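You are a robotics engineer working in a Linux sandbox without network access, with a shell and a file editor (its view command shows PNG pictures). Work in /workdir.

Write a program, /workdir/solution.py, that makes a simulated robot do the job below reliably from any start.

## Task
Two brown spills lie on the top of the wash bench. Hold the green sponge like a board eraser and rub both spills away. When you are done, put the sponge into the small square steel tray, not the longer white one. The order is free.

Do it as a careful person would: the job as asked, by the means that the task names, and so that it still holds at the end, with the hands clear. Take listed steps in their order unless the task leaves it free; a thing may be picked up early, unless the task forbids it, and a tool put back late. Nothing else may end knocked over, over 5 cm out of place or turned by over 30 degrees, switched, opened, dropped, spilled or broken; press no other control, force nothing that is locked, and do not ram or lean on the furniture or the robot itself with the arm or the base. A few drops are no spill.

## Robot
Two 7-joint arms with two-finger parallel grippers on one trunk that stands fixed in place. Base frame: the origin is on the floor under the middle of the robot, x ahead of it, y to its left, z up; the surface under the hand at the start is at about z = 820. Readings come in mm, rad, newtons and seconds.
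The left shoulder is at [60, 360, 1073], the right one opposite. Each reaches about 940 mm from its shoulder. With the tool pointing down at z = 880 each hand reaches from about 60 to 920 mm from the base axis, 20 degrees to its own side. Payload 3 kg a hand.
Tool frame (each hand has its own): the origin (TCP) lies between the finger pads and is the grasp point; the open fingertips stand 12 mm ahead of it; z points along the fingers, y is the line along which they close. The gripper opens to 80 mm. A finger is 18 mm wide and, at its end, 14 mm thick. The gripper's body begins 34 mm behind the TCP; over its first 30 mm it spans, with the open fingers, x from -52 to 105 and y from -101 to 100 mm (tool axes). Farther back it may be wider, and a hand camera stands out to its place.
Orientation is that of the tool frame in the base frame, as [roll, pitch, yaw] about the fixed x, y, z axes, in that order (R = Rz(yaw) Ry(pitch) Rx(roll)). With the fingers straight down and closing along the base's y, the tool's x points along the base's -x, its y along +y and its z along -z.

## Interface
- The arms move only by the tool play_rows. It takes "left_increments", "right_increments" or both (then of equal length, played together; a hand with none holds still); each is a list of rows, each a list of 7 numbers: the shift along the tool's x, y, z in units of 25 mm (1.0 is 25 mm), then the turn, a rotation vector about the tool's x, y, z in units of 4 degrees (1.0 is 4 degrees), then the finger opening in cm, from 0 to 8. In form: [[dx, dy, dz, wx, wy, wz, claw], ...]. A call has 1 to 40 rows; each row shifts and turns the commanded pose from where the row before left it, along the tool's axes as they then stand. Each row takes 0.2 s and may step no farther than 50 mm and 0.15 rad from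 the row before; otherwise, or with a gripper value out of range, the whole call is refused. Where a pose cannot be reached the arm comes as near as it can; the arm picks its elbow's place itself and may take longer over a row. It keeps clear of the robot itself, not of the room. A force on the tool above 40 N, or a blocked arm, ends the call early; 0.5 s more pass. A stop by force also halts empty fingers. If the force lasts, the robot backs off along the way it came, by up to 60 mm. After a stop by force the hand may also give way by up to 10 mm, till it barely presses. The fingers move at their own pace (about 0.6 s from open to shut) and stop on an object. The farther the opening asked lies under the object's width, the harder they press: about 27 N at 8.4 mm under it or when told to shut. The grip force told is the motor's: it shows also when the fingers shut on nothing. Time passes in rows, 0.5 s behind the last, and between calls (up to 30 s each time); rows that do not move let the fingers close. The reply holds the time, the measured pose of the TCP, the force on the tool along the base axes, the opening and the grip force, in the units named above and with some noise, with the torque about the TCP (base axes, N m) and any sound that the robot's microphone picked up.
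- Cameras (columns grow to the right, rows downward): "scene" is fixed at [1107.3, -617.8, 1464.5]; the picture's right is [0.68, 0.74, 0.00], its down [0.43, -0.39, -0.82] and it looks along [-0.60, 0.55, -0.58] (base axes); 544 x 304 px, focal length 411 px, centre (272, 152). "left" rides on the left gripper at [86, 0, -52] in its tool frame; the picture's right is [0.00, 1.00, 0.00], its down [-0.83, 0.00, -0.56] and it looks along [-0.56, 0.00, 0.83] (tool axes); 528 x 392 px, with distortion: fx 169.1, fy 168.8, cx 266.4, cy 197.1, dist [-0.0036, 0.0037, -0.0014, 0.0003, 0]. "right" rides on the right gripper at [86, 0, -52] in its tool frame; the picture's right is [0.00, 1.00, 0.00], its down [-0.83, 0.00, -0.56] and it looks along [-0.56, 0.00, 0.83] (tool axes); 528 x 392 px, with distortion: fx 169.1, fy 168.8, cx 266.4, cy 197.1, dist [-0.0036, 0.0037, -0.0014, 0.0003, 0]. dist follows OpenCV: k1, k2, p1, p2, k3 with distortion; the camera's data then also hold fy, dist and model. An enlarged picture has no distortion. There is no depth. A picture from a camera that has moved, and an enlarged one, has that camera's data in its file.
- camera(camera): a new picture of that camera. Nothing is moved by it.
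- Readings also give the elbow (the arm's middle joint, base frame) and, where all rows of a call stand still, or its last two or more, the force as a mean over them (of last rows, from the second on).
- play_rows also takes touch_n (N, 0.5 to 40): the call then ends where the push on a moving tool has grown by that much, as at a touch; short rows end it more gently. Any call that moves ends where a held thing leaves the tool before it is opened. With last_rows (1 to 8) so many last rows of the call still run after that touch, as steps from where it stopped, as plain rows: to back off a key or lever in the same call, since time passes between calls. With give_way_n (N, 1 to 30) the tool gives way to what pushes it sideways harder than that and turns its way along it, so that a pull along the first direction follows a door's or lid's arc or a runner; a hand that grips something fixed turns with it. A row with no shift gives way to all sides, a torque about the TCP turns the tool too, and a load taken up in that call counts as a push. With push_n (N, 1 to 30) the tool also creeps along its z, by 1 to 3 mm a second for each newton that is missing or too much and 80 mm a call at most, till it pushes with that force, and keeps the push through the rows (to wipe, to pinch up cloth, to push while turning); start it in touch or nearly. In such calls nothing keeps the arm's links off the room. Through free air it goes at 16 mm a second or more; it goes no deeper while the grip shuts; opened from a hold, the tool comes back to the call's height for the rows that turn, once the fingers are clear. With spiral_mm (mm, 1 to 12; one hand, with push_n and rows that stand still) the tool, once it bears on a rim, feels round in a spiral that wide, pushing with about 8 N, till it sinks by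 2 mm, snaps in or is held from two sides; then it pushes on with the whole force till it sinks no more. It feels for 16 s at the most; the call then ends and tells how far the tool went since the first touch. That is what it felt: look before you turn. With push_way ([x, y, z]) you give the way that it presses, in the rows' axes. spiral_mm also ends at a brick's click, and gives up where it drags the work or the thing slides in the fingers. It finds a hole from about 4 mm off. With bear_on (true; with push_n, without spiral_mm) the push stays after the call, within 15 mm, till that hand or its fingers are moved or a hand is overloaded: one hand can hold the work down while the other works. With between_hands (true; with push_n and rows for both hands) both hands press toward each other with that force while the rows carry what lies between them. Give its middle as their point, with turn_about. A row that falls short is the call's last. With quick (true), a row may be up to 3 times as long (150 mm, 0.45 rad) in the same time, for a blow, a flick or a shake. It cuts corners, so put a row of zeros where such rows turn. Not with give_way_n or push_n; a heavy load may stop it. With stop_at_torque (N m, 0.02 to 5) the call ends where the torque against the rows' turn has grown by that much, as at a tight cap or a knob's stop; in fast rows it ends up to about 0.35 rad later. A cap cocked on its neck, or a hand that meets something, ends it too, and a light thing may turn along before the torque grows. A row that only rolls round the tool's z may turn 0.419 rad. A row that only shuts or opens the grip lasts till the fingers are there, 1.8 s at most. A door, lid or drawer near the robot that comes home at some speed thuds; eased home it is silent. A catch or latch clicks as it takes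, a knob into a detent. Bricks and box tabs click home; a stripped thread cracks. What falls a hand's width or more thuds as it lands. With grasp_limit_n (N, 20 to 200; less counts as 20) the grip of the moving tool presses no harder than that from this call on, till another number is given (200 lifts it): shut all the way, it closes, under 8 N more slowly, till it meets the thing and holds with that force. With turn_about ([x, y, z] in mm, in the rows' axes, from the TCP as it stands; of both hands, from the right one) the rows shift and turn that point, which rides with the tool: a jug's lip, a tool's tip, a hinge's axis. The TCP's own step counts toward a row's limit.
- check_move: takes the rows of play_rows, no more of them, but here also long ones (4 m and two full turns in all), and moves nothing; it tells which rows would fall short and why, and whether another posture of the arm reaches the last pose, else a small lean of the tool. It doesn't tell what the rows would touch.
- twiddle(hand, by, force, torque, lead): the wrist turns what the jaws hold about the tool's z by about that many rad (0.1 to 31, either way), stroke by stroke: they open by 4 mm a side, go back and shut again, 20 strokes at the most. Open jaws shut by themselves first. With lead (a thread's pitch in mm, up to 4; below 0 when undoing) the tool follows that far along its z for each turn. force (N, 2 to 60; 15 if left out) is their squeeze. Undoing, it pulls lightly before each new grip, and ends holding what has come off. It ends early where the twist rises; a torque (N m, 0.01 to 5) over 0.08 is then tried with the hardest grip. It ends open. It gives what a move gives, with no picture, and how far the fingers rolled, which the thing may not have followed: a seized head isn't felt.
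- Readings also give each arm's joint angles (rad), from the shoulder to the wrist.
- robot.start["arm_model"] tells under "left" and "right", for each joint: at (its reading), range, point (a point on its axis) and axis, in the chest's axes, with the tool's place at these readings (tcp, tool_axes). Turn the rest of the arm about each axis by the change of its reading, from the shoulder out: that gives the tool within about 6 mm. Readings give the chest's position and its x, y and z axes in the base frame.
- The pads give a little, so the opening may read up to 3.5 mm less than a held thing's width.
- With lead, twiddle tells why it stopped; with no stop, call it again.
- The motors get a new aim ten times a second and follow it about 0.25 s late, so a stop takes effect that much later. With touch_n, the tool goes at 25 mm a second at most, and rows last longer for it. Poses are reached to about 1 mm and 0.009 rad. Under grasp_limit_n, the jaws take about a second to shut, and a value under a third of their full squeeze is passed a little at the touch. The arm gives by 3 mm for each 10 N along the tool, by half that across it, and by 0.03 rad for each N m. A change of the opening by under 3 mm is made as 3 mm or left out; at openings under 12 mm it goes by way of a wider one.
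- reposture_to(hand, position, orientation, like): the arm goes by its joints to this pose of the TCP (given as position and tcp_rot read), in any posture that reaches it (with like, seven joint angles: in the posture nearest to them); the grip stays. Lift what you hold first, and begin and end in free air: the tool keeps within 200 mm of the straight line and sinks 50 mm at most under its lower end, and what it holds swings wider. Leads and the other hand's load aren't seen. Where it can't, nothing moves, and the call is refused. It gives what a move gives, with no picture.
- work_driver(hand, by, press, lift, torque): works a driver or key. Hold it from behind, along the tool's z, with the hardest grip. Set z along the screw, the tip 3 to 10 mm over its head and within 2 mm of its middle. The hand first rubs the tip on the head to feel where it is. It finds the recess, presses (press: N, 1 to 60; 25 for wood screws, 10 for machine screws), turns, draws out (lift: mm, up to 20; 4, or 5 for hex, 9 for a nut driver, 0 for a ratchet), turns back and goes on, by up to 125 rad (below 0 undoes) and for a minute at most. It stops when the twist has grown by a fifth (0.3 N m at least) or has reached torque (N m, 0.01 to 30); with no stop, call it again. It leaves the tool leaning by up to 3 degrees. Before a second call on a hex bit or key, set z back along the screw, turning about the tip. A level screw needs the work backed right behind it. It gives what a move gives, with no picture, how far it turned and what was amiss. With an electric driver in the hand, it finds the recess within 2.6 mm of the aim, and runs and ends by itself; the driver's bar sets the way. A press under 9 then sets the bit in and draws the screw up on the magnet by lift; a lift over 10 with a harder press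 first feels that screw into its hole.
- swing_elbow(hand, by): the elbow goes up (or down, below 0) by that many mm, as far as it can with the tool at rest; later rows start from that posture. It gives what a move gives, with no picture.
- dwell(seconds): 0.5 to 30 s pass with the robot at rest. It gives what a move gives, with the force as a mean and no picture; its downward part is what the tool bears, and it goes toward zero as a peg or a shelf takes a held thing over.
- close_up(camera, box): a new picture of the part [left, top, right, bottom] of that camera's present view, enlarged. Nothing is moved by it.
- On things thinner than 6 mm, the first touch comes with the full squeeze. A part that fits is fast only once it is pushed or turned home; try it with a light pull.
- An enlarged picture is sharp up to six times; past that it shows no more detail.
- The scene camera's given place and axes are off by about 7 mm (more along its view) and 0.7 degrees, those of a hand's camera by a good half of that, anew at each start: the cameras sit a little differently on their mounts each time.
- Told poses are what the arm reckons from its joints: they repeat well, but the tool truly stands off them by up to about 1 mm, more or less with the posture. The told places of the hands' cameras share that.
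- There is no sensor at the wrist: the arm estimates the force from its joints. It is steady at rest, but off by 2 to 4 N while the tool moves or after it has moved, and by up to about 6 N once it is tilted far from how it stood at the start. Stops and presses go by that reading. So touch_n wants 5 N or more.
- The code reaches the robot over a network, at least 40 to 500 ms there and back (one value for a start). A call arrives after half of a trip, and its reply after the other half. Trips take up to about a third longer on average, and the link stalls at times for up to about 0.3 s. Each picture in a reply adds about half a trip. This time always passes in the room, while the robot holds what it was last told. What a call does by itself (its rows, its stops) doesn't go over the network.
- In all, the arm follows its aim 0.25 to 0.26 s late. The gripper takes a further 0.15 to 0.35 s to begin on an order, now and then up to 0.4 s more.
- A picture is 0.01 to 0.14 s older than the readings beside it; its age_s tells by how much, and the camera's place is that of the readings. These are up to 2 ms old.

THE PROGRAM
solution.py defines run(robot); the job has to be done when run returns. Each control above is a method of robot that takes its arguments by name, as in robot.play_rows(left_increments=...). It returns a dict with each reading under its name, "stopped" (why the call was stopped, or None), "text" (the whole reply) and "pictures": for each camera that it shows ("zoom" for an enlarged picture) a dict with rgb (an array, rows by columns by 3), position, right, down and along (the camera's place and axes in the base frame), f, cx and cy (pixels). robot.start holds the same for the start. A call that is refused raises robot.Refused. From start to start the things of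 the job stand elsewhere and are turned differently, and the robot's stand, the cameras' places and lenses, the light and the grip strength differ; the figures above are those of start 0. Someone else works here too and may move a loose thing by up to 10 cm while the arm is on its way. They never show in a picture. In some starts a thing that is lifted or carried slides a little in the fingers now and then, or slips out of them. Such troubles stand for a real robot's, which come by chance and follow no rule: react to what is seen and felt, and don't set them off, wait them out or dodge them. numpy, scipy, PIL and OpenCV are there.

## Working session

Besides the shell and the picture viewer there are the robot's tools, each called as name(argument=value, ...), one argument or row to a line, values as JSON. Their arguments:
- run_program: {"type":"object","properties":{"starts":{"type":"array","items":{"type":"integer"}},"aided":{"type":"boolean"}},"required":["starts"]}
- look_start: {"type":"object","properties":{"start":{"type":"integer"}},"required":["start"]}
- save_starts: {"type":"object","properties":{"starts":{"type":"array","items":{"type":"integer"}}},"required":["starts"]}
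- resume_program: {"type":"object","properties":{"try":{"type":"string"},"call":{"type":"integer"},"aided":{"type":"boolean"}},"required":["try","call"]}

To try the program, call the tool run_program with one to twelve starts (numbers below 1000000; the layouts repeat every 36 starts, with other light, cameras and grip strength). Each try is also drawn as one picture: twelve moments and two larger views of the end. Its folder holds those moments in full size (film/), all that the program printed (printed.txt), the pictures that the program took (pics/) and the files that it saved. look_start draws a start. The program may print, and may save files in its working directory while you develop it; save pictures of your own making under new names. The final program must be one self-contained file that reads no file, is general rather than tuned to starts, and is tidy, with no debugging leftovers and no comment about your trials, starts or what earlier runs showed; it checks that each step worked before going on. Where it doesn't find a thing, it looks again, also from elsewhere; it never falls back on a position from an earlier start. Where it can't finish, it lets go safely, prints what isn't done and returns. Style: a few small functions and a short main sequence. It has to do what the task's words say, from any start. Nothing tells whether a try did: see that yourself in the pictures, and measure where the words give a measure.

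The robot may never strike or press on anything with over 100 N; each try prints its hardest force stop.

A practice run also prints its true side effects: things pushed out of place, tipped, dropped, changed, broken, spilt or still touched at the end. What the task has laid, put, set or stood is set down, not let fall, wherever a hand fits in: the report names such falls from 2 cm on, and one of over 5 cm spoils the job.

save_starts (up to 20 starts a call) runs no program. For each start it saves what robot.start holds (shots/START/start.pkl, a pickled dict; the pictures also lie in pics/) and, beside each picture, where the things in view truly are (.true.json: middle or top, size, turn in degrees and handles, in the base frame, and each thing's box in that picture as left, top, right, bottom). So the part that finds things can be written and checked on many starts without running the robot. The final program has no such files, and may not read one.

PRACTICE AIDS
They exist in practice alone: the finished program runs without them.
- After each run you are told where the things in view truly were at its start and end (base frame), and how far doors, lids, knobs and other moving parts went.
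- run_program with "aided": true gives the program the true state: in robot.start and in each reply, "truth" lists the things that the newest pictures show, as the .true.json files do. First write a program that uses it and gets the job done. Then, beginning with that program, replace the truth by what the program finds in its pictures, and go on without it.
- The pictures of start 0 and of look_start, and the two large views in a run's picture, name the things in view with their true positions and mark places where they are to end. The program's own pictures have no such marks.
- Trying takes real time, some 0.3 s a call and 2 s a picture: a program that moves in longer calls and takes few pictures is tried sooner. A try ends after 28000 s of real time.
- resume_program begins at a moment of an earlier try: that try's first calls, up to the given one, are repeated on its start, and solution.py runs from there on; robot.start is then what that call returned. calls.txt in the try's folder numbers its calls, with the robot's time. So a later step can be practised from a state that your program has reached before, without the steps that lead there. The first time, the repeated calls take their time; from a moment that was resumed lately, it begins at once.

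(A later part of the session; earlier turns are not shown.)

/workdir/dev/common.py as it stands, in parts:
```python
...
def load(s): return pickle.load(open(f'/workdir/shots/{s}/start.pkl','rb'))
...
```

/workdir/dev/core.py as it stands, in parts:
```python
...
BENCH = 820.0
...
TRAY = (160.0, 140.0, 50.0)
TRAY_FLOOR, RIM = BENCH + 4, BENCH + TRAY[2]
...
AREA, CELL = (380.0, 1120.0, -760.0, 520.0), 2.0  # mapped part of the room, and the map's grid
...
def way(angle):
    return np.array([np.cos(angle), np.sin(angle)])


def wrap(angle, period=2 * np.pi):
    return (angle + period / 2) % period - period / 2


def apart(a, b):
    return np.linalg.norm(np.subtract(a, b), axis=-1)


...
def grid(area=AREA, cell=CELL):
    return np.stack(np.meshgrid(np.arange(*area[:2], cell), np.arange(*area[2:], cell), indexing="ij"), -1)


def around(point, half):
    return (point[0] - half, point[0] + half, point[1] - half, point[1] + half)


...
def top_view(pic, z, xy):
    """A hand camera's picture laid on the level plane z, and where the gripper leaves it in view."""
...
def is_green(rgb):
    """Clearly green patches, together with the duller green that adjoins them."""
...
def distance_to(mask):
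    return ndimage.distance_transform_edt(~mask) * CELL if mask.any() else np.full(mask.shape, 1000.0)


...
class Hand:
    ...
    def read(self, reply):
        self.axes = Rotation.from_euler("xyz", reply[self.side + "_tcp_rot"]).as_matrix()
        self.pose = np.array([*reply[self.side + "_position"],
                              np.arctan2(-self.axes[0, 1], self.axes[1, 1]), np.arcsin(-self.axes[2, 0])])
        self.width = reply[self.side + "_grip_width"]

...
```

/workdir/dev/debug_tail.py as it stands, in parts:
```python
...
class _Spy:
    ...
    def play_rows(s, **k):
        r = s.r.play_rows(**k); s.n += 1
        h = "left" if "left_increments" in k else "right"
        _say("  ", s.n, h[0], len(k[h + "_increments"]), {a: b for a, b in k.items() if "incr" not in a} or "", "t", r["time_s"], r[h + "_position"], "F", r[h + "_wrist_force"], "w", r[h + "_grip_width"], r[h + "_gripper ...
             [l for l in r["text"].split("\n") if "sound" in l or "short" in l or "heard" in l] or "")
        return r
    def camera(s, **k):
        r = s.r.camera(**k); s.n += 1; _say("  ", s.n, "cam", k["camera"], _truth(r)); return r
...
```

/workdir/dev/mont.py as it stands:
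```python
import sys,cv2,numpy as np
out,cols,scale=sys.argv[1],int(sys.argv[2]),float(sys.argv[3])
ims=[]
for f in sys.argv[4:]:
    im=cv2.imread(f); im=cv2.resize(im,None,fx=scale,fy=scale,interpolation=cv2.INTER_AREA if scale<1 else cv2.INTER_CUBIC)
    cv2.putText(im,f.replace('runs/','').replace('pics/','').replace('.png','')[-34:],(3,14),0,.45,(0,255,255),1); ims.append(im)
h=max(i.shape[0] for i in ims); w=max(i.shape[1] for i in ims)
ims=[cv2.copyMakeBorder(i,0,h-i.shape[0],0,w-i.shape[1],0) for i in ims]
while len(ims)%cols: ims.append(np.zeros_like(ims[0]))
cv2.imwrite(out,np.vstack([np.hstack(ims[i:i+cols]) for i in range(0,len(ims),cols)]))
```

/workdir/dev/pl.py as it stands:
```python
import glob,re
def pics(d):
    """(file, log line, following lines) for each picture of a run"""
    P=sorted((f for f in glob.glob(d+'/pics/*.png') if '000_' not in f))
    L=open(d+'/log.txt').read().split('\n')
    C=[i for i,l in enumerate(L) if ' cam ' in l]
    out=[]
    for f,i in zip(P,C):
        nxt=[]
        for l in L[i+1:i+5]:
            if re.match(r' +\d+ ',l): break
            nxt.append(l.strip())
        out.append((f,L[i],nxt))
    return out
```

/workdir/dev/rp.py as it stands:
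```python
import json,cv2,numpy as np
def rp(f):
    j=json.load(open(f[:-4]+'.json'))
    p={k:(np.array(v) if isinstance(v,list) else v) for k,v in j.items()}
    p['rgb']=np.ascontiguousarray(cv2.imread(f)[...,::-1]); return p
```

```bash
cd /workdir; python3 dev/mont.py dev/m.png 3 1 runs/016_start62/pics/117_right.png runs/016_start62/pics/120_right.png runs/016_start62/pics/124_right.png; grep -h -A3 "touch_n': 6.0" runs/012_start*/log.txt | grep -B1 -A2 " w 69" | head -80 | cut -c1-150
```

```text
   46 l 29 {'touch_n': 6.0} t 176.2 [667.2, -60.5, 847.4] F [-0.4, -0.7, 2.0] w 21.6 21.6 [([ 2., -0., -9.])] stopped in row 28 (left hand): the force
   47 l 2  t 177.9 [667.3, -60.4, 847.8] F [0.8, -0.7, 1.1] w 69.8 0.1   
   48 l 4  t 179.5 [667.0, -59.9, 899.2] F [0.0, -1.4, 0.2] w 69.8 0.1   
survey
--
--
   45 l 29 {'touch_n': 6.0} t 162.2 [704.4, -3.7, 840.5] F [-0.5, -1.2, 5.1] w 22.6 20.7 [([ 3., -0., -4.])]  
   46 l 2  t 164.7 [704.8, -3.9, 841.6] F [-0.9, -1.3, -0.7] w 69.7 0.1   
   47 l 4  t 166.1 [703.6, -3.1, 894.9] F [0.2, -1.3, -1.1] w 69.7 0.1   
   48 l 1  t 166.9 [705.1, -4.2, 900.8] F [-0.2, -1.5, -0.5] w 69.7 0.0   
--
   66 r 28 {'touch_n': 6.0} t 206.2 [771.4, -438.4, 849.5] F [2.9, -0.1, 2.3] w 22.1 20.2 [([-4.,  2., -8.])] stopped in row 28 (right hand): the forc
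--
   45 l 29 {'touch_n': 6.0} t 170.1 [668.3, -61.1, 846.5] F [-0.3, -2.1, 1.8] w 22.8 18.5 [([ 6.,  0., -8.])] stopped in row 29 (left hand): the force
   46 l 2  t 171.9 [668.3, -61.0, 846.4] F [-0.3, -2.1, 0.4] w 69.9 0.2   
   47 l 4  t 173.2 [668.4, -60.6, 899.7] F [0.9, -0.9, 1.0] w 69.9 0.0   
survey
--
   65 r 28 {'touch_n': 6.0} t 212.2 [601.8, -526.0, 847.7] F [0.9, 0.0, 0.5] w 21.9 22.0 [([-9., -1., -7.])] stopped in row 28 (right hand): the force
   66 r 2  t 213.4 [601.8, -525.9, 846.9] F [0.8, 0.2, -0.4] w 69.6 0.1   
   67 r 4  t 214.8 [601.1, -526.7, 900.2] F [0.3, 0.7, -1.4] w 69.6 0.0   
   68 r 8  t 217.0 [632.2, -526.0, 1040.1] F [-0.2, 0.2, -1.7] w 69.6 0.1   
--
   17 l 29 {'touch_n': 6.0} t 39.1 [551.0, 227.0, 846.1] F [-0.4, -0.4, 3.6] w 21.1 22.2 [([ 6.,  0., -8.])] stopped in row 29 (left hand): the force 
--
   45 l 29 {'touch_n': 6.0} t 173.7 [683.2, -39.8, 847.6] F [-0.4, 0.3, 2.4] w 20.7 21.7 [([  6.,  -0., -10.])] stopped in row 28 (left hand): the for
   46 l 2  t 175.3 [682.4, -39.3, 846.3] F [-0.5, -0.9, 0.8] w 69.7 0.1   
   47 l 4  t 176.8 [682.3, -39.2, 899.7] F [0.7, -0.6, -0.3] w 69.7 0.0   
survey
--
--
   45 l 29 {'touch_n': 6.0} t 189.1 [632.2, -62.3, 846.0] F [1.2, -1.1, 3.1] w 23.2 18.5 [([ 6.,  0., -8.])] stopped in row 29 (left hand): the force 
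   46 l 2  t 191.1 [631.5, -61.8, 844.7] F [0.5, -1.3, 1.3] w 69.9 0.1   
   47 l 4  t 192.8 [631.8, -61.7, 899.8] F [0.8, -2.0, -0.6] w 69.9 0.1   
survey
--
--
   55 l 30 {'touch_n': 6.0} t 196.3 [670.3, -54.4, 841.2] F [-0.9, 0.4, 2.2] w 22.6 19.8 [([-1.,  0., -4.])] stopped in row 30 (left hand): the force 
   56 l 2  t 198.1 [670.5, -53.6, 840.3] F [-0.9, 0.0, 0.5] w 69.6 0.1   
   57 l 4  t 199.6 [669.9, -53.2, 901.1] F [-0.4, 0.5, 0.2] w 69.6 0.1   
survey
--
--
   46 l 29 {'touch_n': 6.0} t 171.6 [622.6, -109.9, 842.0] F [-0.3, -0.6, 3.7] w 23.0 19.1 [([-1.,  1., -5.])] stopped in row 29 (left hand): the forc
   47 l 2  t 173.5 [622.3, -109.5, 841.1] F [-0.8, -0.3, 2.0] w 69.9 0.0   
   48 l 4  t 174.9 [622.4, -108.8, 899.8] F [-0.8, -0.7, 1.1] w 69.9 0.1   
survey
--
   66 r 28 {'touch_n': 6.0} t 212.8 [679.9, -517.2, 847.2] F [-1.8, 1.3, 1.4] w 23.5 19.0 [([ 2.,  0., -6.])] stopped in row 28 (right hand): the forc
   67 r 2  t 214.5 [679.5, -517.7, 846.1] F [-3.0, 1.1, -1.1] w 69.7 0.1   
   68 r 4  t 215.9 [679.1, -517.0, 899.7] F [-1.1, 0.2, -1.0] w 69.7 0.0   
   69 r 8  t 218.2 [709.6, -517.1, 1040.0] F [-0.7, 0.9, -0.1] w 69.7 0.1   
--
   15 r 29 {'touch_n': 6.0} t 32.3 [570.7, -176.2, 845.0] F [-1.5, -0.1, 3.5] w 21.1 23.5 [([ 0.,  0., -8.])] stopped in row 29 (right hand): the forc
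--
   86 r 28 {'touch_n': 6.0} t 262.9 [555.5, -571.8, 848.6] F [-0.5, 1.3, 1.4] w 21.3 22.3 [([ 2., -2., -7.])] stopped in row 28 (right hand): the forc
   87 r 2  t 264.6 [555.6, -571.8, 848.1] F [-0.5, 1.4, 0.6] w 69.4 0.0   
   88 r 4  t 266.0 [554.8, -571.8, 899.5] F [0.0, 0.8, -1.3] w 69.4 0.1   
   89 r 10  t 268.6 [586.2, -571.1, 1040.6] F [0.8, 0.1, -1.3] w 69.4 0.1   
--
   27 r 29 {'touch_n': 6.0} t 67.5 [623.0, -120.1, 841.9] F [-0.3, 1.4, 2.0] w 24.1 17.9 [([-3.,  0., -5.])] stopped in row 29 (right hand): the force
   28 r 2  t 69.3 [622.4, -120.2, 840.7] F [0.1, 1.9, -0.9] w 69.7 0.0   
   29 r 4  t 70.7 [622.2, -120.0, 899.9] F [-0.7, -0.6, 0.2] w 69.7 0.1   
survey
--
--
   97 r 29 {'touch_n': 6.0} t 262.4 [540.6, -146.1, 845.5] F [0.9, 1.7, 1.7] w 22.0 21.0 [([10.,  0., -8.])] stopped in row 28 (right hand): the force
   98 r 2  t 264.0 [540.1, -147.1, 845.8] F [-0.3, 1.3, 1.2] w 69.7 0.1   
   99 r 4  t 265.4 [539.4, -146.6, 899.3] F [-0.9, 0.6, -0.3] w 69.7 0.1   
survey
--
--
   174 r 29 {'touch_n': 6.0} t 404.1 [514.7, -215.8, 843.9] F [0.5, 0.5, 3.6] w 22.0 21.3 [([10.,  1., -7.])] stopped in row 29 (right hand): the forc
   175 r 2  t 405.9 [513.9, -216.0, 843.6] F [-1.1, 0.8, 1.6] w 69.7 0.1   
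   176 r 4  t 407.2 [513.2, -216.4, 900.0] F [0.1, 0.0, 1.3] w 69.7 0.1   
survey
--
--
   77 r 28 {'touch_n': 6.0} t 225.4 [542.1, -309.6, 845.2] F [-1.9, -2.1, 3.2] w 22.4 20.4 [([-2.,  2., -4.])] stopped in row 28 (right hand): the for
   78 r 2  t 226.8 [541.0, -310.2, 844.9] F [-0.7, -1.8, 1.0] w 69.7 0.1   
```

View /workdir/dev/m.png

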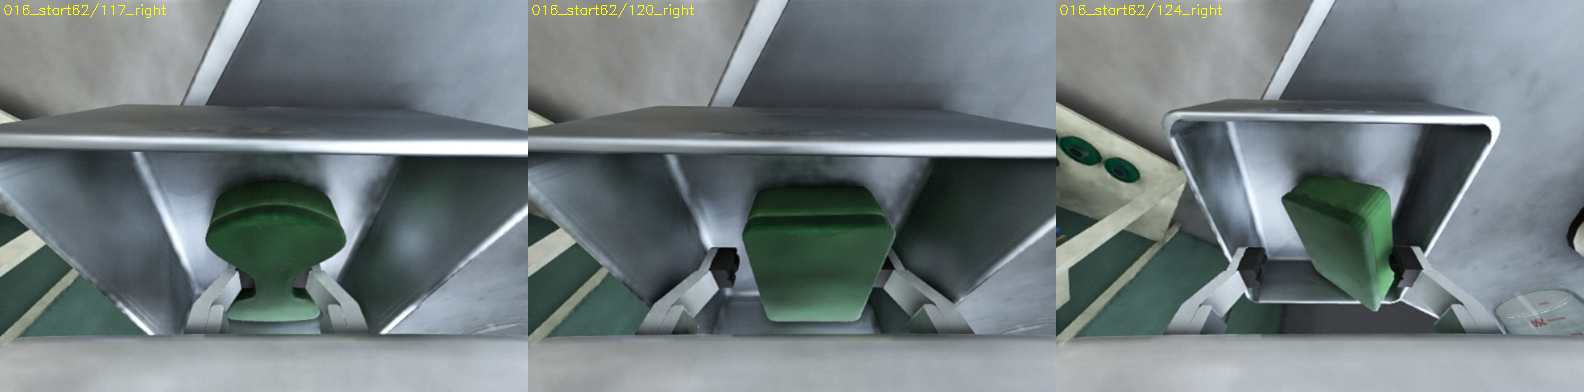

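```bash
cd /workdir; cat > dev/rel.py <<'E'
import sys,re,glob,numpy as np
for d in sorted(sum((glob.glob(f'runs/{a}*') for a in sys.argv[1:]),[])):
    try: L=open(d+'/log.txt').read().split('\n')
    except: continue
    for i,l in enumerate(L):
        m=re.search(r"(\d+) ([lr]) \d+ .*t [\d.]+ \[(.*?)\] F .* w ([\d.]+) ([\d.]+) \[\(\[(.*?)\]\)\]",l)
        if m and float(m.group(4))>10 and i+1<len(L) and re.search(r' w (6|7)\d\.',L[i+1]):
            p=np.array(eval(m.group(3)))+np.array([float(x) for x in m.group(6).split(',')])
            for l2 in L[i+1:i+14]:
                k=re.search(r"'S', \[(.*?)\], ([\d.]+)",l2)
                if k:
                    q=np.array(eval(k.group(1))); print(d[5:],m.group(1),m.group(2),'w',m.group(4),m.group(5),'off',m.group(6),'moved',(q-p).round(),k.group(2)); break
E
python3 dev/rel.py 00 01
```

```text
010_start3 19 l w 25.9 15.4 off  0., -0., -4. moved [-1.  1. -1.] 852.0
010_start3 37 l w 25.0 17.0 off  1., -1., -8. moved [ 0.  1. -1.] 852.0
010_start3 55 l w 25.0 16.1 off  1.,  0., -2. moved [-0. -1. -1.] 852.0
010_start48 19 l w 23.8 17.8 off -1., -0., -8. moved [-1. -0. -1.] 852.0
010_start48 37 l w 23.8 17.3 off -1., -0., -7. moved [-1. -0. -1.] 852.0
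010_start48 55 l w 24.6 16.7 off -2., -0., -3. moved [-1. -0. -1.] 852.0
010_start49 19 l w 24.4 17.4 off  2.,  0., -6. moved [-1.  1. -1.] 852.0
010_start49 37 l w 24.0 17.5 off  2.,  0., -6. moved [-0.  1. -1.] 852.0
010_start50 19 l w 24.3 16.7 off -2., -0., -8. moved [-0. -0. -2.] 852.0
010_start50 37 l w 26.8 15.1 off -2., -0., -3. moved [ 0.  0. -0.] 852.0
010_start50 55 l w 26.6 15.1 off -1., -1.,  0. moved [-1.  0.  0.] 852.0
011_start48 45 l w 22.4 20.0 off -0.,  0., -4. moved [-1.  0. -1.] 852.0
011_start48 65 r w 21.9 21.0 off  2., -1., -5. moved [-1. -0. -1.] 856.0
011_start49 45 l w 22.2 20.1 off  2.,  1., -7. moved [-2. -0. -1.] 852.0
011_start49 66 r w 22.8 19.8 off  1.,  1., -7. moved [-1. -0. -1.] 856.0
011_start51 46 l w 21.9 20.8 off  0.,  0., -4. moved [-1.  0. -1.] 852.0
011_start51 66 r w 21.6 21.8 off -0., -0., -7. moved [-0.  1. -1.] 856.0
011_start52 56 l w 22.3 20.4 off -2.,  1., -6. moved [ 1. -0. -1.] 852.0
011_start52 77 r w 22.3 20.2 off  0.,  0., -6. moved [ 0.  1. -1.] 856.0
012_start54 46 l w 21.6 21.6 off  2., -0., -9. moved [-0.  0. -2.] 852.0
012_start54 66 r w 21.8 21.7 off -0.,  0., -8. moved [-1.  0. -1.] 856.0
012_start55 45 l w 24.4 17.2 off  6.,  0., -7. moved [-1.  0. -1.] 852.0
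012_start55 65 r w 25.2 16.9 off -1.,  0., -4. moved [0. 0. 0.] 856.0
012_start56 45 l w 22.6 20.7 off  3., -0., -4. moved [-0. -0. -0.] 852.0
012_start56 66 r w 22.1 20.2 off -4.,  2., -8. moved [-2.  0. -2.] 856.0
012_start57 45 l w 22.8 18.5 off  6.,  0., -8. moved [-0.  0. -2.] 852.0
012_start57 65 r w 21.9 22.0 off -9., -1., -7. moved [-1.  0. -1.] 856.0
012_start58 45 l w 20.7 21.7 off   6.,  -0., -10. moved [-0. -0. -2.] 852.0
012_start58 65 r w 21.1 23.7 off  2., -0., -7. moved [-1.  1. -1.] 856.0
012_start59 45 l w 23.2 18.5 off  6.,  0., -8. moved [-0.  0. -2.] 852.0
012_start60 55 l w 22.6 19.8 off -1.,  0., -4. moved [-0.  1. -1.] 852.0
012_start61 46 l w 23.0 19.1 off -1.,  1., -5. moved [-1. -0. -1.] 852.0
012_start61 66 r w 23.5 19.0 off  2.,  0., -6. moved [-1.  0. -1.] 856.0
012_start62 15 r w 21.1 23.5 off  0.,  0., -8. moved [ 0. -1. -1.] 852.0
012_start62 63 l w 21.3 22.7 off  3.,  0., -6. moved [-1.  0. -1.] 852.0
012_start62 86 r w 21.3 22.3 off  2., -2., -7. moved [20.  8. -2.] 856.0
012_start63 27 r w 24.1 17.9 off -3.,  0., -5. moved [ 0.  0. -1.] 852.0
012_start63 75 l w 23.8 17.8 off  3.,  1., -5. moved [-1.  1. -1.] 852.0
012_start64 45 l w 21.6 22.4 off -2., -1., -8. moved [-1.  1. -2.] 852.0
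012_start64 71 r w 21.8 21.1 off 10., -0., -8. moved [ 1. -0. -1.] 852.0
012_start64 97 r w 22.0 21.0 off 10.,  0., -8. moved [ 0. -1. -2.] 852.0
012_start64 122 r w 21.6 21.9 off 11.,  1., -5. moved [-0. -1. -1.] 852.0
012_start64 148 r w 22.0 20.9 off 11.,  0., -6. moved [-0. -1. -1.] 852.0
012_start64 174 r w 22.0 21.3 off 10.,  1., -7. moved [ 0. -1. -1.] 852.0
012_start64 199 r w 22.0 20.6 off 10.,  0., -5. moved [ 1. -1. -1.] 852.0
012_start64 225 r w 21.3 21.7 off 10.,  0., -9. moved [-1.  0. -2.] 852.0
012_start65 56 l w 22.8 20.4 off -2.,  1., -3. moved [ 1.  1. -1.] 852.0
012_start65 77 r w 22.4 20.4 off -2.,  2., -4. moved [-1. -1. -1.] 856.0
```

```bash
cd /workdir; cat > solution.py <<'E'
def run(robot):
    def show(r):
        print(r.get("time_s"), r.get("right_position"), r.get("right_grip_width"), r.get("right_wrist_force"), [(t["centre"], t.get("top_z")) for t in r.get("truth", []) if t["name"] == "sponge"])
    show(robot.start)
    robot.camera(camera="right")
    show(robot.play_rows(right_increments=[[0,0,0,0,0,0,8.0]]*2))
    robot.camera(camera="right")
    for k in range(3): show(robot.play_rows(right_increments=[[0,0,-0.5,0,0,0,8.0]]))
    robot.camera(camera="right")
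E
sed -n 74,90p runs/012_start62/calls.txt | cut -c1-200
```

```text
74 236.7 s play_rows
75 240.3 s play_rows
76 240.4 s camera
77 243.2 s play_rows
78 244.1 s play_rows
79 244.2 s camera
80 250.1 s play_rows
81 251.0 s play_rows
82 251.1 s camera
83 255.3 s play_rows
84 255.4 s camera
85 256.6 s play_rows
86 262.9 s play_rows
87 264.6 s play_rows
88 266.0 s play_rows
89 268.6 s play_rows
90 269.9 s play_rows
```

resume_program(
  try="012_start62",
  call=77,
  aided=true,
)

```text
start 62: the program ran to its end; ended at 248 s after 7 calls; force stops 0; side effects: none; picture: runs/017_start62/film.png
truly, at the start (base frame, mm): sponge middle [627.0, -377.0, 836.0]; drip tray middle [552.0, -573.0, 845.0], turned -52.0 degrees
truly, at the end (base frame, mm): sponge middle [633.0, -108.0, 836.0]; drip tray middle [552.0, -573.0, 845.0], turned -52.0 degrees; draining tray middle [920.0, -69.0, 840.0], turned -90.0 degrees; smeared pump casing middle [800.0, -359.0, 904.0], turned 0.0 degrees; ultrasonic bath start button middle [683.0, 470.0, 850.0], slid to -0.0 (shut 0.0, open 5.0); ultrasonic bath lid middle [789.0, 550.0, 1003.0], turned to -0.0 degrees (shut 0.0, open 100.0)
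truly, parts that move: ultrasonic bath lid turns from 0 (shut) to 100 (open) degrees: -0 at the start, -0 to -0 on the way, -0 at the end; ultrasonic bath start button slides from 0 (shut) to 5 (open) mm: -0 at the start, -0 to -0 on the way, -0 at the end
243.2 [630.7, -108.2, 842.6] 21.3 [-0.9, -0.4, 3.1] [([633.0, -108.0, 837.0], 853.0)]
245.1 [630.4, -108.3, 842.6] 79.7 [-0.2, 0.5, 0.2] [([633.0, -108.0, 836.0], 852.0)]
246.1 [630.2, -108.7, 854.1] 79.7 [-0.3, 1.0, -1.5] [([633.0, -108.0, 836.0], 852.0)]
246.9 [630.3, -108.6, 866.7] 79.7 [0.2, 0.9, -1.1] [([633.0, -108.0, 836.0], 852.0)]
247.8 [630.3, -108.6, 879.9] 79.7 [-0.6, 1.5, -0.7] [([633.0, -108.0, 836.0], 852.0)]
```

```bash
cd /workdir; cat > solution.py <<'E'
def run(robot):
    def show(r):
        print(r.get("time_s"), r.get("right_position"), r.get("right_grip_width"), r.get("right_gripper_force"), r.get("right_wrist_force"), [(t["centre"], t.get("top_z")) for t in r.get("truth", []) if t["name"] == "sponge"])
    show(robot.start)
    for w in (3,4,5,5.6,6.2,7):
        show(robot.play_rows(right_increments=[[0,0,0,0,0,0,w]]))
    robot.camera(camera="right")
    for k in range(3): show(robot.play_rows(right_increments=[[0,0,-0.5,0,0,0,7.0]]))
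    robot.camera(camera="right")
E
```

```text
(no output)
```

resume_program(
  try="012_start62",
  call=86,
  aided=true,
)

```text
start 62: the program ran to its end; ended at 275 s after 11 calls; force stops 0; side effects: wash sponge is still touched; picture: runs/018_start62/film.png
truly, at the start (base frame, mm): sponge middle [627.0, -377.0, 836.0]; drip tray middle [552.0, -573.0, 845.0], turned -52.0 degrees
truly, at the end (base frame, mm): sponge middle [566.0, -575.0, 856.0]; drip tray middle [552.0, -573.0, 845.0], turned -52.0 degrees; smeared pump casing middle [800.0, -359.0, 904.0], turned 0.0 degrees; measuring jug middle [920.0, -539.0, 892.0], turned -90.0 degrees; ultrasonic bath start button middle [683.0, 470.0, 850.0], slid to -0.0 (shut 0.0, open 5.0); ultrasonic bath lid middle [789.0, 550.0, 1003.0], turned to -0.0 degrees (shut 0.0, open 100.0)
truly, parts that move: ultrasonic bath start button slides from 0 (shut) to 5 (open) mm: -0 at the start, -0 to -0 on the way, -0 at the end; ultrasonic bath lid turns from 0 (shut) to 100 (open) degrees: -0 at the start, -0 to -0 on the way, -0 at the end
262.9 [555.1, -572.1, 848.4] 21.3 22.2 [-0.5, 1.3, 1.4] [([557.0, -574.0, 842.0], 858.0)]
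264.5 [555.1, -572.1, 848.2] 32.1 9.9 [-0.1, 1.3, 0.9] [([557.0, -574.0, 841.0], 858.0)]
265.7 [555.1, -572.1, 848.2] 40.2 6.8 [-0.1, 1.4, 0.6] [([557.0, -574.0, 841.0], 858.0)]
267.5 [555.1, -572.1, 848.0] 49.7 5.3 [-0.1, 1.4, 0.4] [([557.0, -574.0, 841.0], 858.0)]
268.8 [555.1, -572.1, 847.9] 56.4 3.3 [0.0, 1.4, 0.6] [([557.0, -574.0, 841.0], 858.0)]
270.5 [555.0, -572.0, 848.0] 62.1 1.0 [0.0, 1.4, 0.4] [([557.0, -574.0, 841.0], 857.0)]
271.7 [555.0, -571.9, 848.0] 69.9 0.0 [0.0, 1.3, 0.5] [([560.0, -573.0, 841.0], 857.0)]
272.8 [555.0, -571.2, 860.8] 69.9 0.2 [1.1, -1.1, -1.2] [([560.0, -573.0, 846.0], 869.0)]
273.6 [554.9, -571.6, 872.4] 69.9 0.1 [1.4, 1.3, -1.8] [([561.0, -574.0, 851.0], 879.0)]
274.4 [554.7, -571.6, 884.8] 69.9 0.5 [0.7, 0.9, 0.4] [([566.0, -575.0, 856.0], 888.0)]
```

```bash
cd /workdir; cat > solution.py <<'E'
def run(robot):
    def show(r):
        print(r.get("time_s"), r.get("right_position"), r.get("right_grip_width"), r.get("right_gripper_force"), r.get("right_wrist_force"), [(t["centre"], t.get("top_z")) for t in r.get("truth", []) if t["name"] == "sponge"])
    show(robot.start)
    z = robot.start["right_position"][2]
    show(robot.play_rows(right_increments=[[0,0,(z-854)/25/10,0,0,0,1.8]]*10))
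    robot.camera(camera="right")
    show(robot.play_rows(right_increments=[[0,0,0,0,0,0,7.0]]))
    robot.camera(camera="right")
    for k in range(3): show(robot.play_rows(right_increments=[[0,0,-0.5,0,0,0,7.0]]))
    robot.camera(camera="right")
E
```

```text
(no output)
```

resume_program(
  try="012_start62",
  call=85,
  aided=true,
)

```text
start 62: the program ran to its end; ended at 264 s after 8 calls; force stops 0; side effects: wash sponge is still touched; picture: runs/019_start62/film.png
truly, at the start (base frame, mm): sponge middle [627.0, -377.0, 836.0]; drip tray middle [552.0, -573.0, 845.0], turned -52.0 degrees
truly, at the end (base frame, mm): sponge middle [570.0, -574.0, 858.0]; drip tray middle [552.0, -573.0, 845.0], turned -52.0 degrees; smeared pump casing middle [800.0, -359.0, 904.0], turned 0.0 degrees; measuring jug middle [920.0, -539.0, 892.0], turned -90.0 degrees; ultrasonic bath start button middle [683.0, 470.0, 850.0], slid to -0.0 (shut 0.0, open 5.0); ultrasonic bath lid middle [789.0, 550.0, 1003.0], turned to -0.0 degrees (shut 0.0, open 100.0)
truly, parts that move: ultrasonic bath start button slides from 0 (shut) to 5 (open) mm: -0 at the start, -0 to -0 on the way, -0 at the end; ultrasonic bath lid turns from 0 (shut) to 100 (open) degrees: -0 at the start, -0 to -0 on the way, -0 at the end
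256.6 [555.2, -572.0, 950.3] 21.3 21.9 [-0.5, 1.7, -1.9] [([557.0, -574.0, 941.0], 960.0)]
259.2 [555.2, -571.6, 854.6] 21.3 22.1 [-1.0, 0.3, 0.8] [([557.0, -573.0, 845.0], 864.0)]
260.9 [555.1, -571.6, 854.6] 70.5 0.0 [-1.0, 0.3, 0.9] [([560.0, -573.0, 843.0], 863.0)]
261.9 [554.8, -571.6, 865.8] 70.5 0.0 [-1.8, 0.7, -1.2] [([560.0, -574.0, 849.0], 873.0)]
262.7 [555.1, -571.6, 878.2] 70.5 0.2 [-0.2, 0.6, -0.1] [([563.0, -574.0, 854.0], 884.0)]
263.6 [554.8, -571.5, 891.5] 70.5 0.0 [-1.2, 0.5, -0.6] [([570.0, -574.0, 858.0], 892.0)]
```

```bash
cd /workdir; sed -i 's/(z-854)/(z-848)/' solution.py; grep -h -B1 " iou" runs/012_start*/log.txt | grep -o "'S', \[[^)]*" | awk -F'[],[]' '{print $7-$5}' | sort | uniq -c
```

```text
     14 17
     18 18
     25 19
     19 20
      9 21
```

resume_program(
  try="012_start62",
  call=79,
  aided=true,
)

```text
start 62: the program ran to its end; ended at 251 s after 8 calls; force stops 0; side effects: none; picture: runs/020_start62/film.png
truly, at the start (base frame, mm): sponge middle [627.0, -377.0, 836.0]; drip tray middle [552.0, -573.0, 845.0], turned -52.0 degrees
truly, at the end (base frame, mm): sponge middle [631.0, -109.0, 836.0]; drip tray middle [552.0, -573.0, 845.0], turned -52.0 degrees; draining tray middle [920.0, -69.0, 840.0], turned -90.0 degrees; smeared pump casing middle [800.0, -359.0, 904.0], turned 0.0 degrees; ultrasonic bath start button middle [683.0, 470.0, 850.0], slid to -0.0 (shut 0.0, open 5.0); ultrasonic bath lid middle [789.0, 550.0, 1003.0], turned to -0.0 degrees (shut 0.0, open 100.0)
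truly, parts that move: ultrasonic bath start button slides from 0 (shut) to 5 (open) mm: -0 at the start, -0 to -0 on the way, -0 at the end; ultrasonic bath lid turns from 0 (shut) to 100 (open) degrees: -0 at the start, -0 to -0 on the way, -0 at the end
244.2 [630.3, -108.3, 856.6] 21.3 22.2 [0.9, 1.2, -1.1] [([633.0, -108.0, 848.0], 866.0)]
246.9 [630.3, -108.6, 847.9] 21.3 21.9 [-0.2, 2.6, 1.2] [([633.0, -108.0, 839.0], 857.0)]
248.4 [630.2, -108.6, 847.8] 69.4 0.0 [-1.3, 2.6, 1.3] [([631.0, -109.0, 836.0], 852.0)]
249.4 [630.0, -108.6, 860.5] 69.4 0.0 [-0.6, 2.1, -1.4] [([631.0, -109.0, 836.0], 852.0)]
250.2 [630.5, -108.7, 873.0] 69.4 0.0 [1.0, 1.2, 0.3] [([631.0, -109.0, 836.0], 852.0)]
251.1 [630.1, -108.5, 885.1] 69.4 0.0 [0.0, 0.5, -0.2] [([631.0, -109.0, 836.0], 852.0)]
```

```bash
cd /workdir; sed -i 's/(z-848)/(z-854)/' solution.py; python3 - <<'E'
import sys; sys.path.insert(0,'dev')
from pl import *
for f,l,n in pics('runs/012_start62')[-6:]: print(f,l[:40])
E
```

```text
runs/012_start62/pics/100_right.png    73 cam right [('S', [633.0, -112.0, 8
runs/012_start62/pics/103_right.png    76 cam right [('S', [633.0, -112.0, 8
runs/012_start62/pics/106_right.png    79 cam right [('S', [633.0, -108.0, 8
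runs/012_start62/pics/110_right.png    82 cam right [('S', [556.0, -564.0, 9
runs/012_start62/pics/112_right.png    84 cam right [('S', [553.0, -571.0, 9
runs/012_start62/pics/120_right.png    91 cam right [('S', [577.0, -566.0, 8
```

resume_program(
  try="012_start62",
  call=82,
  aided=true,
)

```text
start 62: the program ran to its end; ended at 259 s after 8 calls; force stops 0; side effects: none; picture: runs/021_start62/film.png
truly, at the start (base frame, mm): sponge middle [627.0, -377.0, 836.0]; drip tray middle [552.0, -573.0, 845.0], turned -52.0 degrees
truly, at the end (base frame, mm): sponge middle [554.0, -565.0, 840.0]; drip tray middle [552.0, -573.0, 845.0], turned -52.0 degrees; smeared pump casing middle [800.0, -359.0, 904.0], turned 0.0 degrees; measuring jug middle [920.0, -539.0, 892.0], turned -90.0 degrees; ultrasonic bath start button middle [683.0, 470.0, 850.0], slid to -0.0 (shut 0.0, open 5.0); ultrasonic bath lid middle [789.0, 550.0, 1003.0], turned to -0.0 degrees (shut 0.0, open 100.0)
truly, parts that move: ultrasonic bath start button slides from 0 (shut) to 5 (open) mm: -0 at the start, -0 to -0 on the way, -0 at the end; ultrasonic bath lid turns from 0 (shut) to 100 (open) degrees: -0 at the start, -0 to -0 on the way, -0 at the end
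251.1 [554.0, -565.4, 949.7] 21.3 22.0 [-0.8, 0.2, -0.3] [([556.0, -564.0, 940.0], 959.0)]
253.9 [553.8, -564.9, 854.3] 21.3 21.8 [-0.8, -0.1, 0.4] [([556.0, -563.0, 845.0], 864.0)]
255.7 [553.9, -564.8, 853.7] 69.4 0.0 [-0.7, 0.2, 0.3] [([554.0, -565.0, 840.0], 856.0)]
256.8 [554.1, -565.2, 865.7] 69.4 0.0 [-0.6, 0.5, -1.7] [([554.0, -565.0, 840.0], 856.0)]
257.6 [553.8, -565.2, 878.5] 69.4 0.2 [0.7, 0.3, -1.2] [([554.0, -565.0, 840.0], 856.0)]
258.4 [553.8, -565.1, 890.7] 69.4 0.1 [-0.6, -0.2, -1.7] [([554.0, -565.0, 840.0], 856.0)]
```

```bash
cd /workdir; python3 - <<'E'
import cv2,numpy as np
ims=[cv2.resize(cv2.imread(f'runs/012_start62/pics/{n}_right.png')[150:350,160:370],None,fx=2.5,fy=2.5,interpolation=cv2.INTER_CUBIC) for n in (106,110,112)]
cv2.imwrite('dev/m.png',np.hstack(ims))
E
```

```text
(no output)
```

View /workdir/dev/m.png

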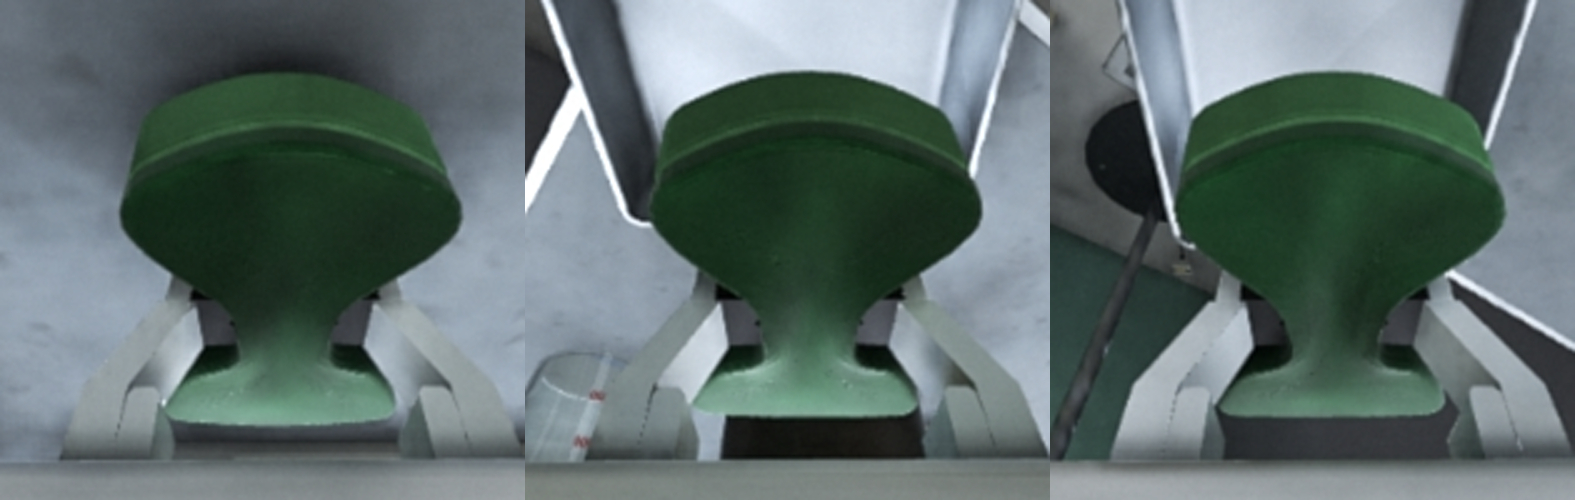

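```bash
cd /workdir; cat > solution.py <<'E'
def run(robot):
    def show(r):
        print(r.get("time_s"), r.get("right_position"), r.get("right_grip_width"), r.get("right_gripper_force"), r.get("right_wrist_force"), [(t["centre"], t.get("top_z")) for t in r.get("truth", []) if t["name"] == "sponge"])
    show(robot.play_rows(right_increments=[[0,0,0,0,0,0,7.0]]))
    for k in range(12): show(robot.play_rows(right_increments=[[0,0,-0.2,0,0,0,7.0]]))
E
```

```text
(no output)
```

resume_program(
  try="012_start62",
  call=86,
  aided=true,
)

```text
start 62: the program ran to its end; ended at 274 s after 13 calls; force stops 0; side effects: none; picture: runs/022_start62/film.png
truly, at the start (base frame, mm): sponge middle [627.0, -377.0, 836.0]; drip tray middle [552.0, -573.0, 845.0], turned -52.0 degrees
truly, at the end (base frame, mm): sponge middle [579.0, -562.0, 840.0]; drip tray middle [552.0, -573.0, 845.0], turned -52.0 degrees; smeared pump casing middle [800.0, -359.0, 904.0], turned 0.0 degrees; measuring jug middle [920.0, -539.0, 892.0], turned -90.0 degrees; ultrasonic bath start button middle [683.0, 470.0, 850.0], slid to -0.0 (shut 0.0, open 5.0); ultrasonic bath lid middle [789.0, 550.0, 1003.0], turned to -0.0 degrees (shut 0.0, open 100.0)
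truly, parts that move: ultrasonic bath start button slides from 0 (shut) to 5 (open) mm: -0 at the start, -0 to -0 on the way, -0 at the end; ultrasonic bath lid turns from 0 (shut) to 100 (open) degrees: -0 at the start, -0 to -0 on the way, -0 at the end
264.4 [555.4, -572.2, 848.0] 69.4 0.0 [-0.5, 1.4, 0.6] [([560.0, -573.0, 841.0], 857.0)]
265.2 [555.1, -571.1, 853.0] 69.4 0.1 [-0.6, 0.8, -1.2] [([560.0, -573.0, 843.0], 861.0)]
266.0 [555.0, -571.7, 857.9] 69.4 0.0 [-0.5, 0.8, -2.1] [([560.0, -574.0, 845.0], 866.0)]
266.9 [555.4, -571.8, 863.0] 69.4 0.0 [-0.1, 1.7, -1.4] [([560.0, -574.0, 847.0], 871.0)]
267.7 [554.9, -571.7, 868.3] 69.4 0.0 [-0.8, 1.2, -2.1] [([561.0, -575.0, 850.0], 875.0)]
268.5 [555.0, -571.9, 872.5] 69.4 0.1 [0.3, 0.8, -2.2] [([561.0, -575.0, 851.0], 879.0)]
269.3 [555.1, -571.7, 877.7] 69.4 0.0 [-1.9, 0.5, -1.3] [([563.0, -575.0, 853.0], 883.0)]
270.1 [555.0, -570.9, 883.3] 69.4 0.1 [-2.6, 1.1, -0.3] [([565.0, -575.0, 855.0], 887.0)]
271.0 [554.8, -571.5, 887.5] 69.4 0.0 [-1.3, 1.1, -0.9] [([567.0, -575.0, 857.0], 890.0)]
271.8 [554.9, -571.3, 893.1] 69.4 0.1 [-1.9, 1.0, -1.4] [([572.0, -570.0, 854.0], 885.0)]
272.6 [555.0, -571.5, 898.2] 69.4 0.0 [0.2, -1.3, -0.9] [([579.0, -562.0, 840.0], 856.0)]
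273.5 [554.8, -571.4, 903.1] 69.4 0.0 [1.9, -0.4, -1.3] [([579.0, -562.0, 840.0], 856.0)]
274.3 [554.9, -571.4, 908.1] 69.4 0.1 [1.3, -0.1, 0.0] [([579.0, -562.0, 840.0], 856.0)]
```

```bash
cd /workdir; cp dev/core.py solution.py; cat > dev/t9.py <<'E'
import sys,re,glob; sys.path.insert(0,'dev')
from pl import *; from rp import *
from core import *
out=[]
for d in sorted(glob.glob('runs/01[0-2]_start*')):
    for f,l,n in pics(d):
        p=rp(f)
        if not 885<p['position'][2]<905: continue
        # tool pose from the camera's
        yaw=np.arctan2(p['along'][1],p['along'][0])
        tcp=p['position']+np.array([*(86*way(yaw)),-52])
        if abs(tcp[2]-842.5)>2: continue
        ax=np.array([way(yaw),way(yaw+np.pi/2)])
        g=is_green(top_view(p,BENCH,tcp[:2]+grid((-70,-19,-16,17))@ax)[0]).mean(1)
        out.append(g); 
        print(f[5:],''.join(str(min(9,int(10*v))) for v in g))
E
python3 dev/t9.py | awk '{print $2}' | sort | uniq -c
```

```text
      1 00000000000000078999999987
      1 00000000000000689999999987
     10 00000000000000789999999987
      1 00000000000000899999999987
      1 00000000000002789999999987
      1 00000000000004899999999987
     24 00000000000007899999999987
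      1 00000000000018999999999987
      1 00000000000047899999999987
      1 00000000000048999999999987
      7 00000000000078999999999987
      8 00000000000789999999999987
```

```bash
cd /workdir; cat > dev/t10.py <<'E'
import sys,pickle; sys.path.insert(0,'dev')
from rp import *
from core import *
from multiprocessing import Pool
S=pickle.load(open('dev/trayset.pkl','rb'))
def halfwalls(s):
    """for each turn: values and shares of 8 half walls, at the best few hundred places"""
    pic=rp(s['f']); pic['position']=pic['position']+s['shift']*pic['along']
    area = AREA if s['kind']=='survey' else around(s['t'][:2], 220)
    rgb, seen = top_view(pic, RIM, grid(area))
    seen &= distance_to(is_green(rgb)) > 6
    light = cv2.GaussianBlur(np.log(rgb.mean(-1) + 20), (0, 0), 0.7)
    rows, cols = light.shape
    span = int(np.hypot(rows, cols)); out=[]
    for degrees in range(0, 90, 3):
        turn = cv2.getRotationMatrix2D((cols / 2, rows / 2), degrees, 1)
        turn[:, 2] += (span - cols) / 2, (span - rows) / 2
        turned = cv2.warpAffine(light, turn, (span, span), borderMode=cv2.BORDER_REPLICATE)
        valid = cv2.warpAffine(seen.astype(np.float32), turn, (span, span))
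        L=[]
        for axis in (0,1):
            a, b = (turned - np.roll(turned, shift, axis) for shift in (2, -2))
            ridge = np.clip(np.minimum(a, b) / 0.07, -0.5, 1) + np.clip(np.maximum(a, b) / 0.27, 0, 1)
            total, share = (ndimage.uniform_filter1d(m, 29, 1 - axis) for m in (ridge * valid, valid))
            line = total / np.maximum(share, 0.3)
            L.append(((line + ndimage.maximum_filter1d(line, 3, axis)) / 2, share))
        for yaw, size in zip(np.radians([-degrees, 90 - degrees]), (TRAY[:2], TRAY[1::-1])):
            W=np.array([[np.roll(L[axis][k], (sign * round((size[axis] / 2 - 2) / CELL), half*round((size[1-axis]/2-38)/CELL)), (axis,1-axis))
                             for axis in (0, 1) for sign in (1, -1) for half in (1,-1)] for k in (0,1)])
            m=(W[0]*W[1]).sum(0)/np.maximum(W[1].sum(0),4)
            r,c=np.nonzero((m>0.45)&(m==ndimage.maximum_filter(m,3)))
            if len(r)==0: continue
            pl=(cv2.invertAffineTransform(turn)@np.array([c,r,np.ones(len(r))])).T[:,::-1]*CELL+area[::2]
            out.append(np.c_[pl,np.full(len(r),yaw),W[0][:,r,c].T,W[1][:,r,c].T])
    return np.vstack(out)
if __name__=='__main__':
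    with Pool(4) as p: R=p.map(halfwalls,S)
    pickle.dump(R,open('dev/trayhalf.pkl','wb')); print([len(r) for r in R])
E
nproc; time python3 dev/t10.py
```

```text
2
[343, 287, 326, 304, 541, 497, 520, 513, 189, 319, 456, 462, 437, 451, 390, 634, 409, 402, 294, 462, 449, 443, 560, 548, 440, 455, 257, 469, 339, 520, 336, 506, 456, 437, 508, 110, 311, 457, 520, 278, 461, 419, 380, 280, 471, 476, 456, 503, 560, 431, 267, 396, 319, 348, 239, 413, 515, 318, 498, 478, 232, 458, 360, 306, 450, 337, 338, 497, 480, 284, 322, 472, 459, 426, 324, 159, 352, 392, 228, 404, 366, 452, 478, 442, 516, 473, 429, 240, 400]
real	1m3.329s
user	1m33.958s
sys	0m29.066s
```

```bash
cd /workdir; cat > dev/t11.py <<'E'
import sys,pickle; sys.path.insert(0,'dev')
from core import *
S=pickle.load(open('dev/trayset.pkl','rb')); R=pickle.load(open('dev/trayhalf.pkl','rb'))
np.set_printoptions(precision=2,suppress=True,linewidth=200)
def sc_a(v,s):
    vis=s>0.5
    mean=(v*s).sum(1)/np.maximum(s.sum(1),5)
    return (mean+np.where(vis,v,9).min(1))/2
def sc_b(v,s):
    vis=s>0.5
    mean=(v*s).sum(1)/np.maximum(s.sum(1),5)
    return (mean+np.sort(np.where(vis,v,mean[:,None]),1)[:,:2].mean(1))/2
def sc_c(v,s):
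    return (np.sqrt(np.clip(v,0,2))*s).sum(1)/np.maximum(s.sum(1),5)
def sc_d(v,s):  # evidence: sum
    return ((np.clip(v,-1,1.2)-0.6)*s).sum(1)
def sc_e(v,s):  # evidence: sum
    return ((np.clip(v,-1,1.0)-0.55)*s).sum(1)
def sc_f(v,s):  # evidence: sum
    return ((np.clip(v,-1,1.5)-0.65)*s).sum(1)
def sc_g(v,s):
    return (np.log((np.clip(v,0,2)+0.15)/0.75)*s).sum(1)
for f in (sc_a,sc_b,sc_c,sc_d,sc_e,sc_f,sc_g):
    print(f.__name__)
    for kind in ('survey','hover','final'):
        T=[];F=[]
        for s,r in zip(S,R):
            if s['kind']!=kind: continue
            d=apart(r[:,:2],s['t'][:2]); dy=np.abs(wrap(r[:,2]-s['t'][2],np.pi))
            sc=f(r[:,3:11],r[:,11:])
            ok=(d<14)&(dy<0.12); bad=(d>22)
            T.append(sc[ok].max() if ok.any() else -9); F.append(sc[bad].max())
        T=np.array(T);F=np.array(F)
        print('  ',kind,'true low',np.sort(T)[:4],'false high',np.sort(F)[-3:],'margin',np.sort(T-F)[:4])
E
python3 dev/t11.py
```

```text
sc_a
   survey true low [0.37 0.5  0.5  0.71] false high [1.41 1.41 1.41] margin [-1.03 -0.9  -0.9  -0.58]
   hover true low [0.7  0.71 0.74 0.78] false high [1.4  1.41 1.41] margin [-0.46 -0.42 -0.41 -0.38]
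   final true low [1.31 1.34 1.39 1.39] false high [1.4 1.4 1.4] margin [0.17 0.25 0.28 0.45]
sc_b
   survey true low [0.4  0.5  0.53 0.71] false high [0.82 0.83 0.83] margin [-0.4  -0.31 -0.29  0.01]
   hover true low [0.82 0.83 0.84 0.86] false high [1.07 1.09 1.13] margin [-0.29 -0.03  0.15  0.17]
   final true low [1.34 1.38 1.41 1.42] false high [0.81 0.89 0.89] margin [0.71 0.73 0.79 0.8 ]
sc_c
   survey true low [0.76 0.82 0.86 0.94] false high [0.83 0.91 0.91] margin [0.13 0.16 0.19 0.27]
   hover true low [0.88 0.89 0.9  0.9 ] false high [1.08 1.1  1.12] margin [-0.12 -0.06 -0.03  0.02]
   final true low [1.26 1.28 1.29 1.3 ] false high [0.89 0.9  0.99] margin [0.36 0.45 0.49 0.49]
sc_d
   survey true low [0.04 0.62 0.92 1.24] false high [1.46 1.72 1.76] margin [-1.16 -0.38 -0.06  0.83]
   hover true low [1.41 1.49 1.54 1.73] false high [1.97 2.02 2.23] margin [-0.04  0.11  0.23  0.43]
   final true low [4.41 4.61 4.61 4.68] false high [1.27 1.27 1.51] margin [3.29 3.53 3.53 3.63]
sc_e
   survey true low [0.02 0.42 0.72 1.06] false high [1.33 1.47 1.52] margin [-0.88 -0.31 -0.04  0.88]
   hover true low [1.23 1.34 1.35 1.5 ] false high [1.48 1.64 1.75] margin [0.27 0.27 0.36 0.37]
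   final true low [3.52 3.59 3.6  3.6 ] false high [0.89 0.89 1.05] margin [2.55 2.71 2.71 2.73]
sc_f
   survey true low [0.24 1.36 1.45 1.53] false high [1.7  2.19 2.22] margin [-1.46 -0.11 -0.01  0.68]
   hover true low [1.62 1.65 1.74 1.76] false high [2.75 2.92 2.98] margin [-0.6  -0.39 -0.27  0.07]
   final true low [5.52 6.01 6.08 6.09] false high [1.78 1.84 1.89] margin [4.49 4.76 4.78 4.82]
sc_g
   survey true low [-0.95 -0.45  0.09  1.59] false high [1.59 1.63 2.11] margin [-3.05 -1.94 -1.32  1.52]
   hover true low [1.8  2.01 2.03 2.07] false high [2.76 2.84 3.17] margin [-0.17 -0.01  0.23  0.25]
   final true low [6.52 6.88 7.01 7.07] false high [1.66 2.02 2.08] margin [5.61 5.77 5.79 5.84]
```

```bash
cd /workdir; cat >> dev/t11.py <<'E'
print()
fs=[]
for s,r in zip(S,R):
    d=apart(r[:,:2],s['t'][:2]); dy=np.abs(wrap(r[:,2]-s['t'][2],np.pi))
    sc=sc_e(r[:,3:11],r[:,11:]); ok=(d<14)&(dy<0.12); bad=d>22
    i=np.argmax(np.where(ok,sc,-9)); j=np.argmax(np.where(bad,sc,-9))
    if sc[i]<1.6:
        print(s['f'],s['kind'],s['t'],sc[i].round(2),sc[j].round(2),r[j,:2]); print('    ',r[i,3:11],r[i,11:]); fs.append(s['f'])
open('dev/fs.txt','w').write(' '.join(fs))
E
python3 dev/t11.py | tail -n +29; python3 dev/mont.py dev/m.png 3 1 $(cat dev/fs.txt)
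```

```text
runs/007_start3/pics/115_right.png hover [ 536.   -430.      1.94] 1.35 0.85 [ 389.23 -307.15]
     [ 0.68  0.71  1.99  1.95  1.2   1.17 -0.2  -0.27] [1.   0.45 1.   0.45 1.   1.   0.22 0.28]
runs/011_start48/pics/088_right.png hover [ 853.   -432.      0.93] 1.23 0.86 [ 764. -601.]
     [ 0.38  1.1   0.    0.    0.84 -0.02  1.67  2.  ] [1.   1.   0.   0.   1.   0.08 1.   0.57]
runs/011_start49/pics/090_right.png hover [ 597.   -573.      0.93] 1.34 1.07 [ 416.23 -716.74]
     [0.35 0.82 0.   0.   0.91 1.25 1.85 1.98] [1.   1.   0.   0.   1.   0.41 1.   0.61]
runs/011_start52/pics/101_right.png hover [ 613.   -442.      0.26] 1.54 0.99 [ 606. -483.]
     [0.82 0.   2.   0.74 1.2  0.9  0.   0.  ] [1.   0.   1.   0.11 1.   1.   0.   0.  ]
runs/012_start55/pics/086_right.png hover [ 550.   -449.      0.19] 1.52 0.66 [ 737.29 -303.77]
     [1.46 1.97 0.   0.   0.36 1.17 1.34 0.93] [1.   1.   0.   0.   1.   0.45 1.   0.43]
runs/012_start58/pics/088_right.png hover [ 779.  -470.    -2.9] 1.5 0.84 [ 699.56 -485.86]
     [1.05 0.17 1.93 0.6  0.94 0.76 0.   0.  ] [1.   0.03 1.   0.3  1.   1.   0.   0.  ]
runs/012_start63/pics/005_right.png survey [ 839.   -485.     -0.58] 1.06 0.17 [ 928.56 -551.93]
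     [0.5  0.57 0.45 0.   1.43 0.68 1.61 1.25] [1.   1.   1.   0.   1.   1.   1.   0.36]
runs/012_start63/pics/010_right.png survey [ 839.   -485.     -0.58] 0.02 0.9 [ 451. -415.]
     [ 1.02  0.51  0.46  0.42  2.    1.87  0.07 -0.04] [1. 1. 1. 1. 1. 1. 1. 1.]
runs/012_start64/pics/004_right.png survey [ 536.   -406.     -1.52] 0.72 0.76 [356.29  67.86]
     [ 0.45  0.05  0.91  1.48 -0.28  0.99  1.78  1.49] [1. 1. 1. 1. 1. 1. 1. 1.]
runs/012_start64/pics/075_right.png survey [ 536.   -406.     -1.52] 0.42 0.73 [356.29  67.86]
     [ 0.43  0.01  0.82  1.49 -0.25  0.81  1.81  1.29] [1. 1. 1. 1. 1. 1. 1. 1.]
runs/012_start64/pics/090_right.png hover [ 536.   -406.     -1.52] 1.59 1.2 [ 489.34 -474.65]
     [1.95 2.   1.46 1.93 0.91 0.84 0.25 0.2 ] [1.   0.47 1.   0.33 1.   1.   0.49 0.47]
runs/012_start64/pics/094_right.png hover [ 536.   -406.     -1.52] 1.58 1.32 [ 489.24 -476.65]
     [1.86 2.   1.81 1.98 0.91 0.88 0.19 0.31] [1.   0.36 1.   0.36 1.   1.   0.57 0.52]
```

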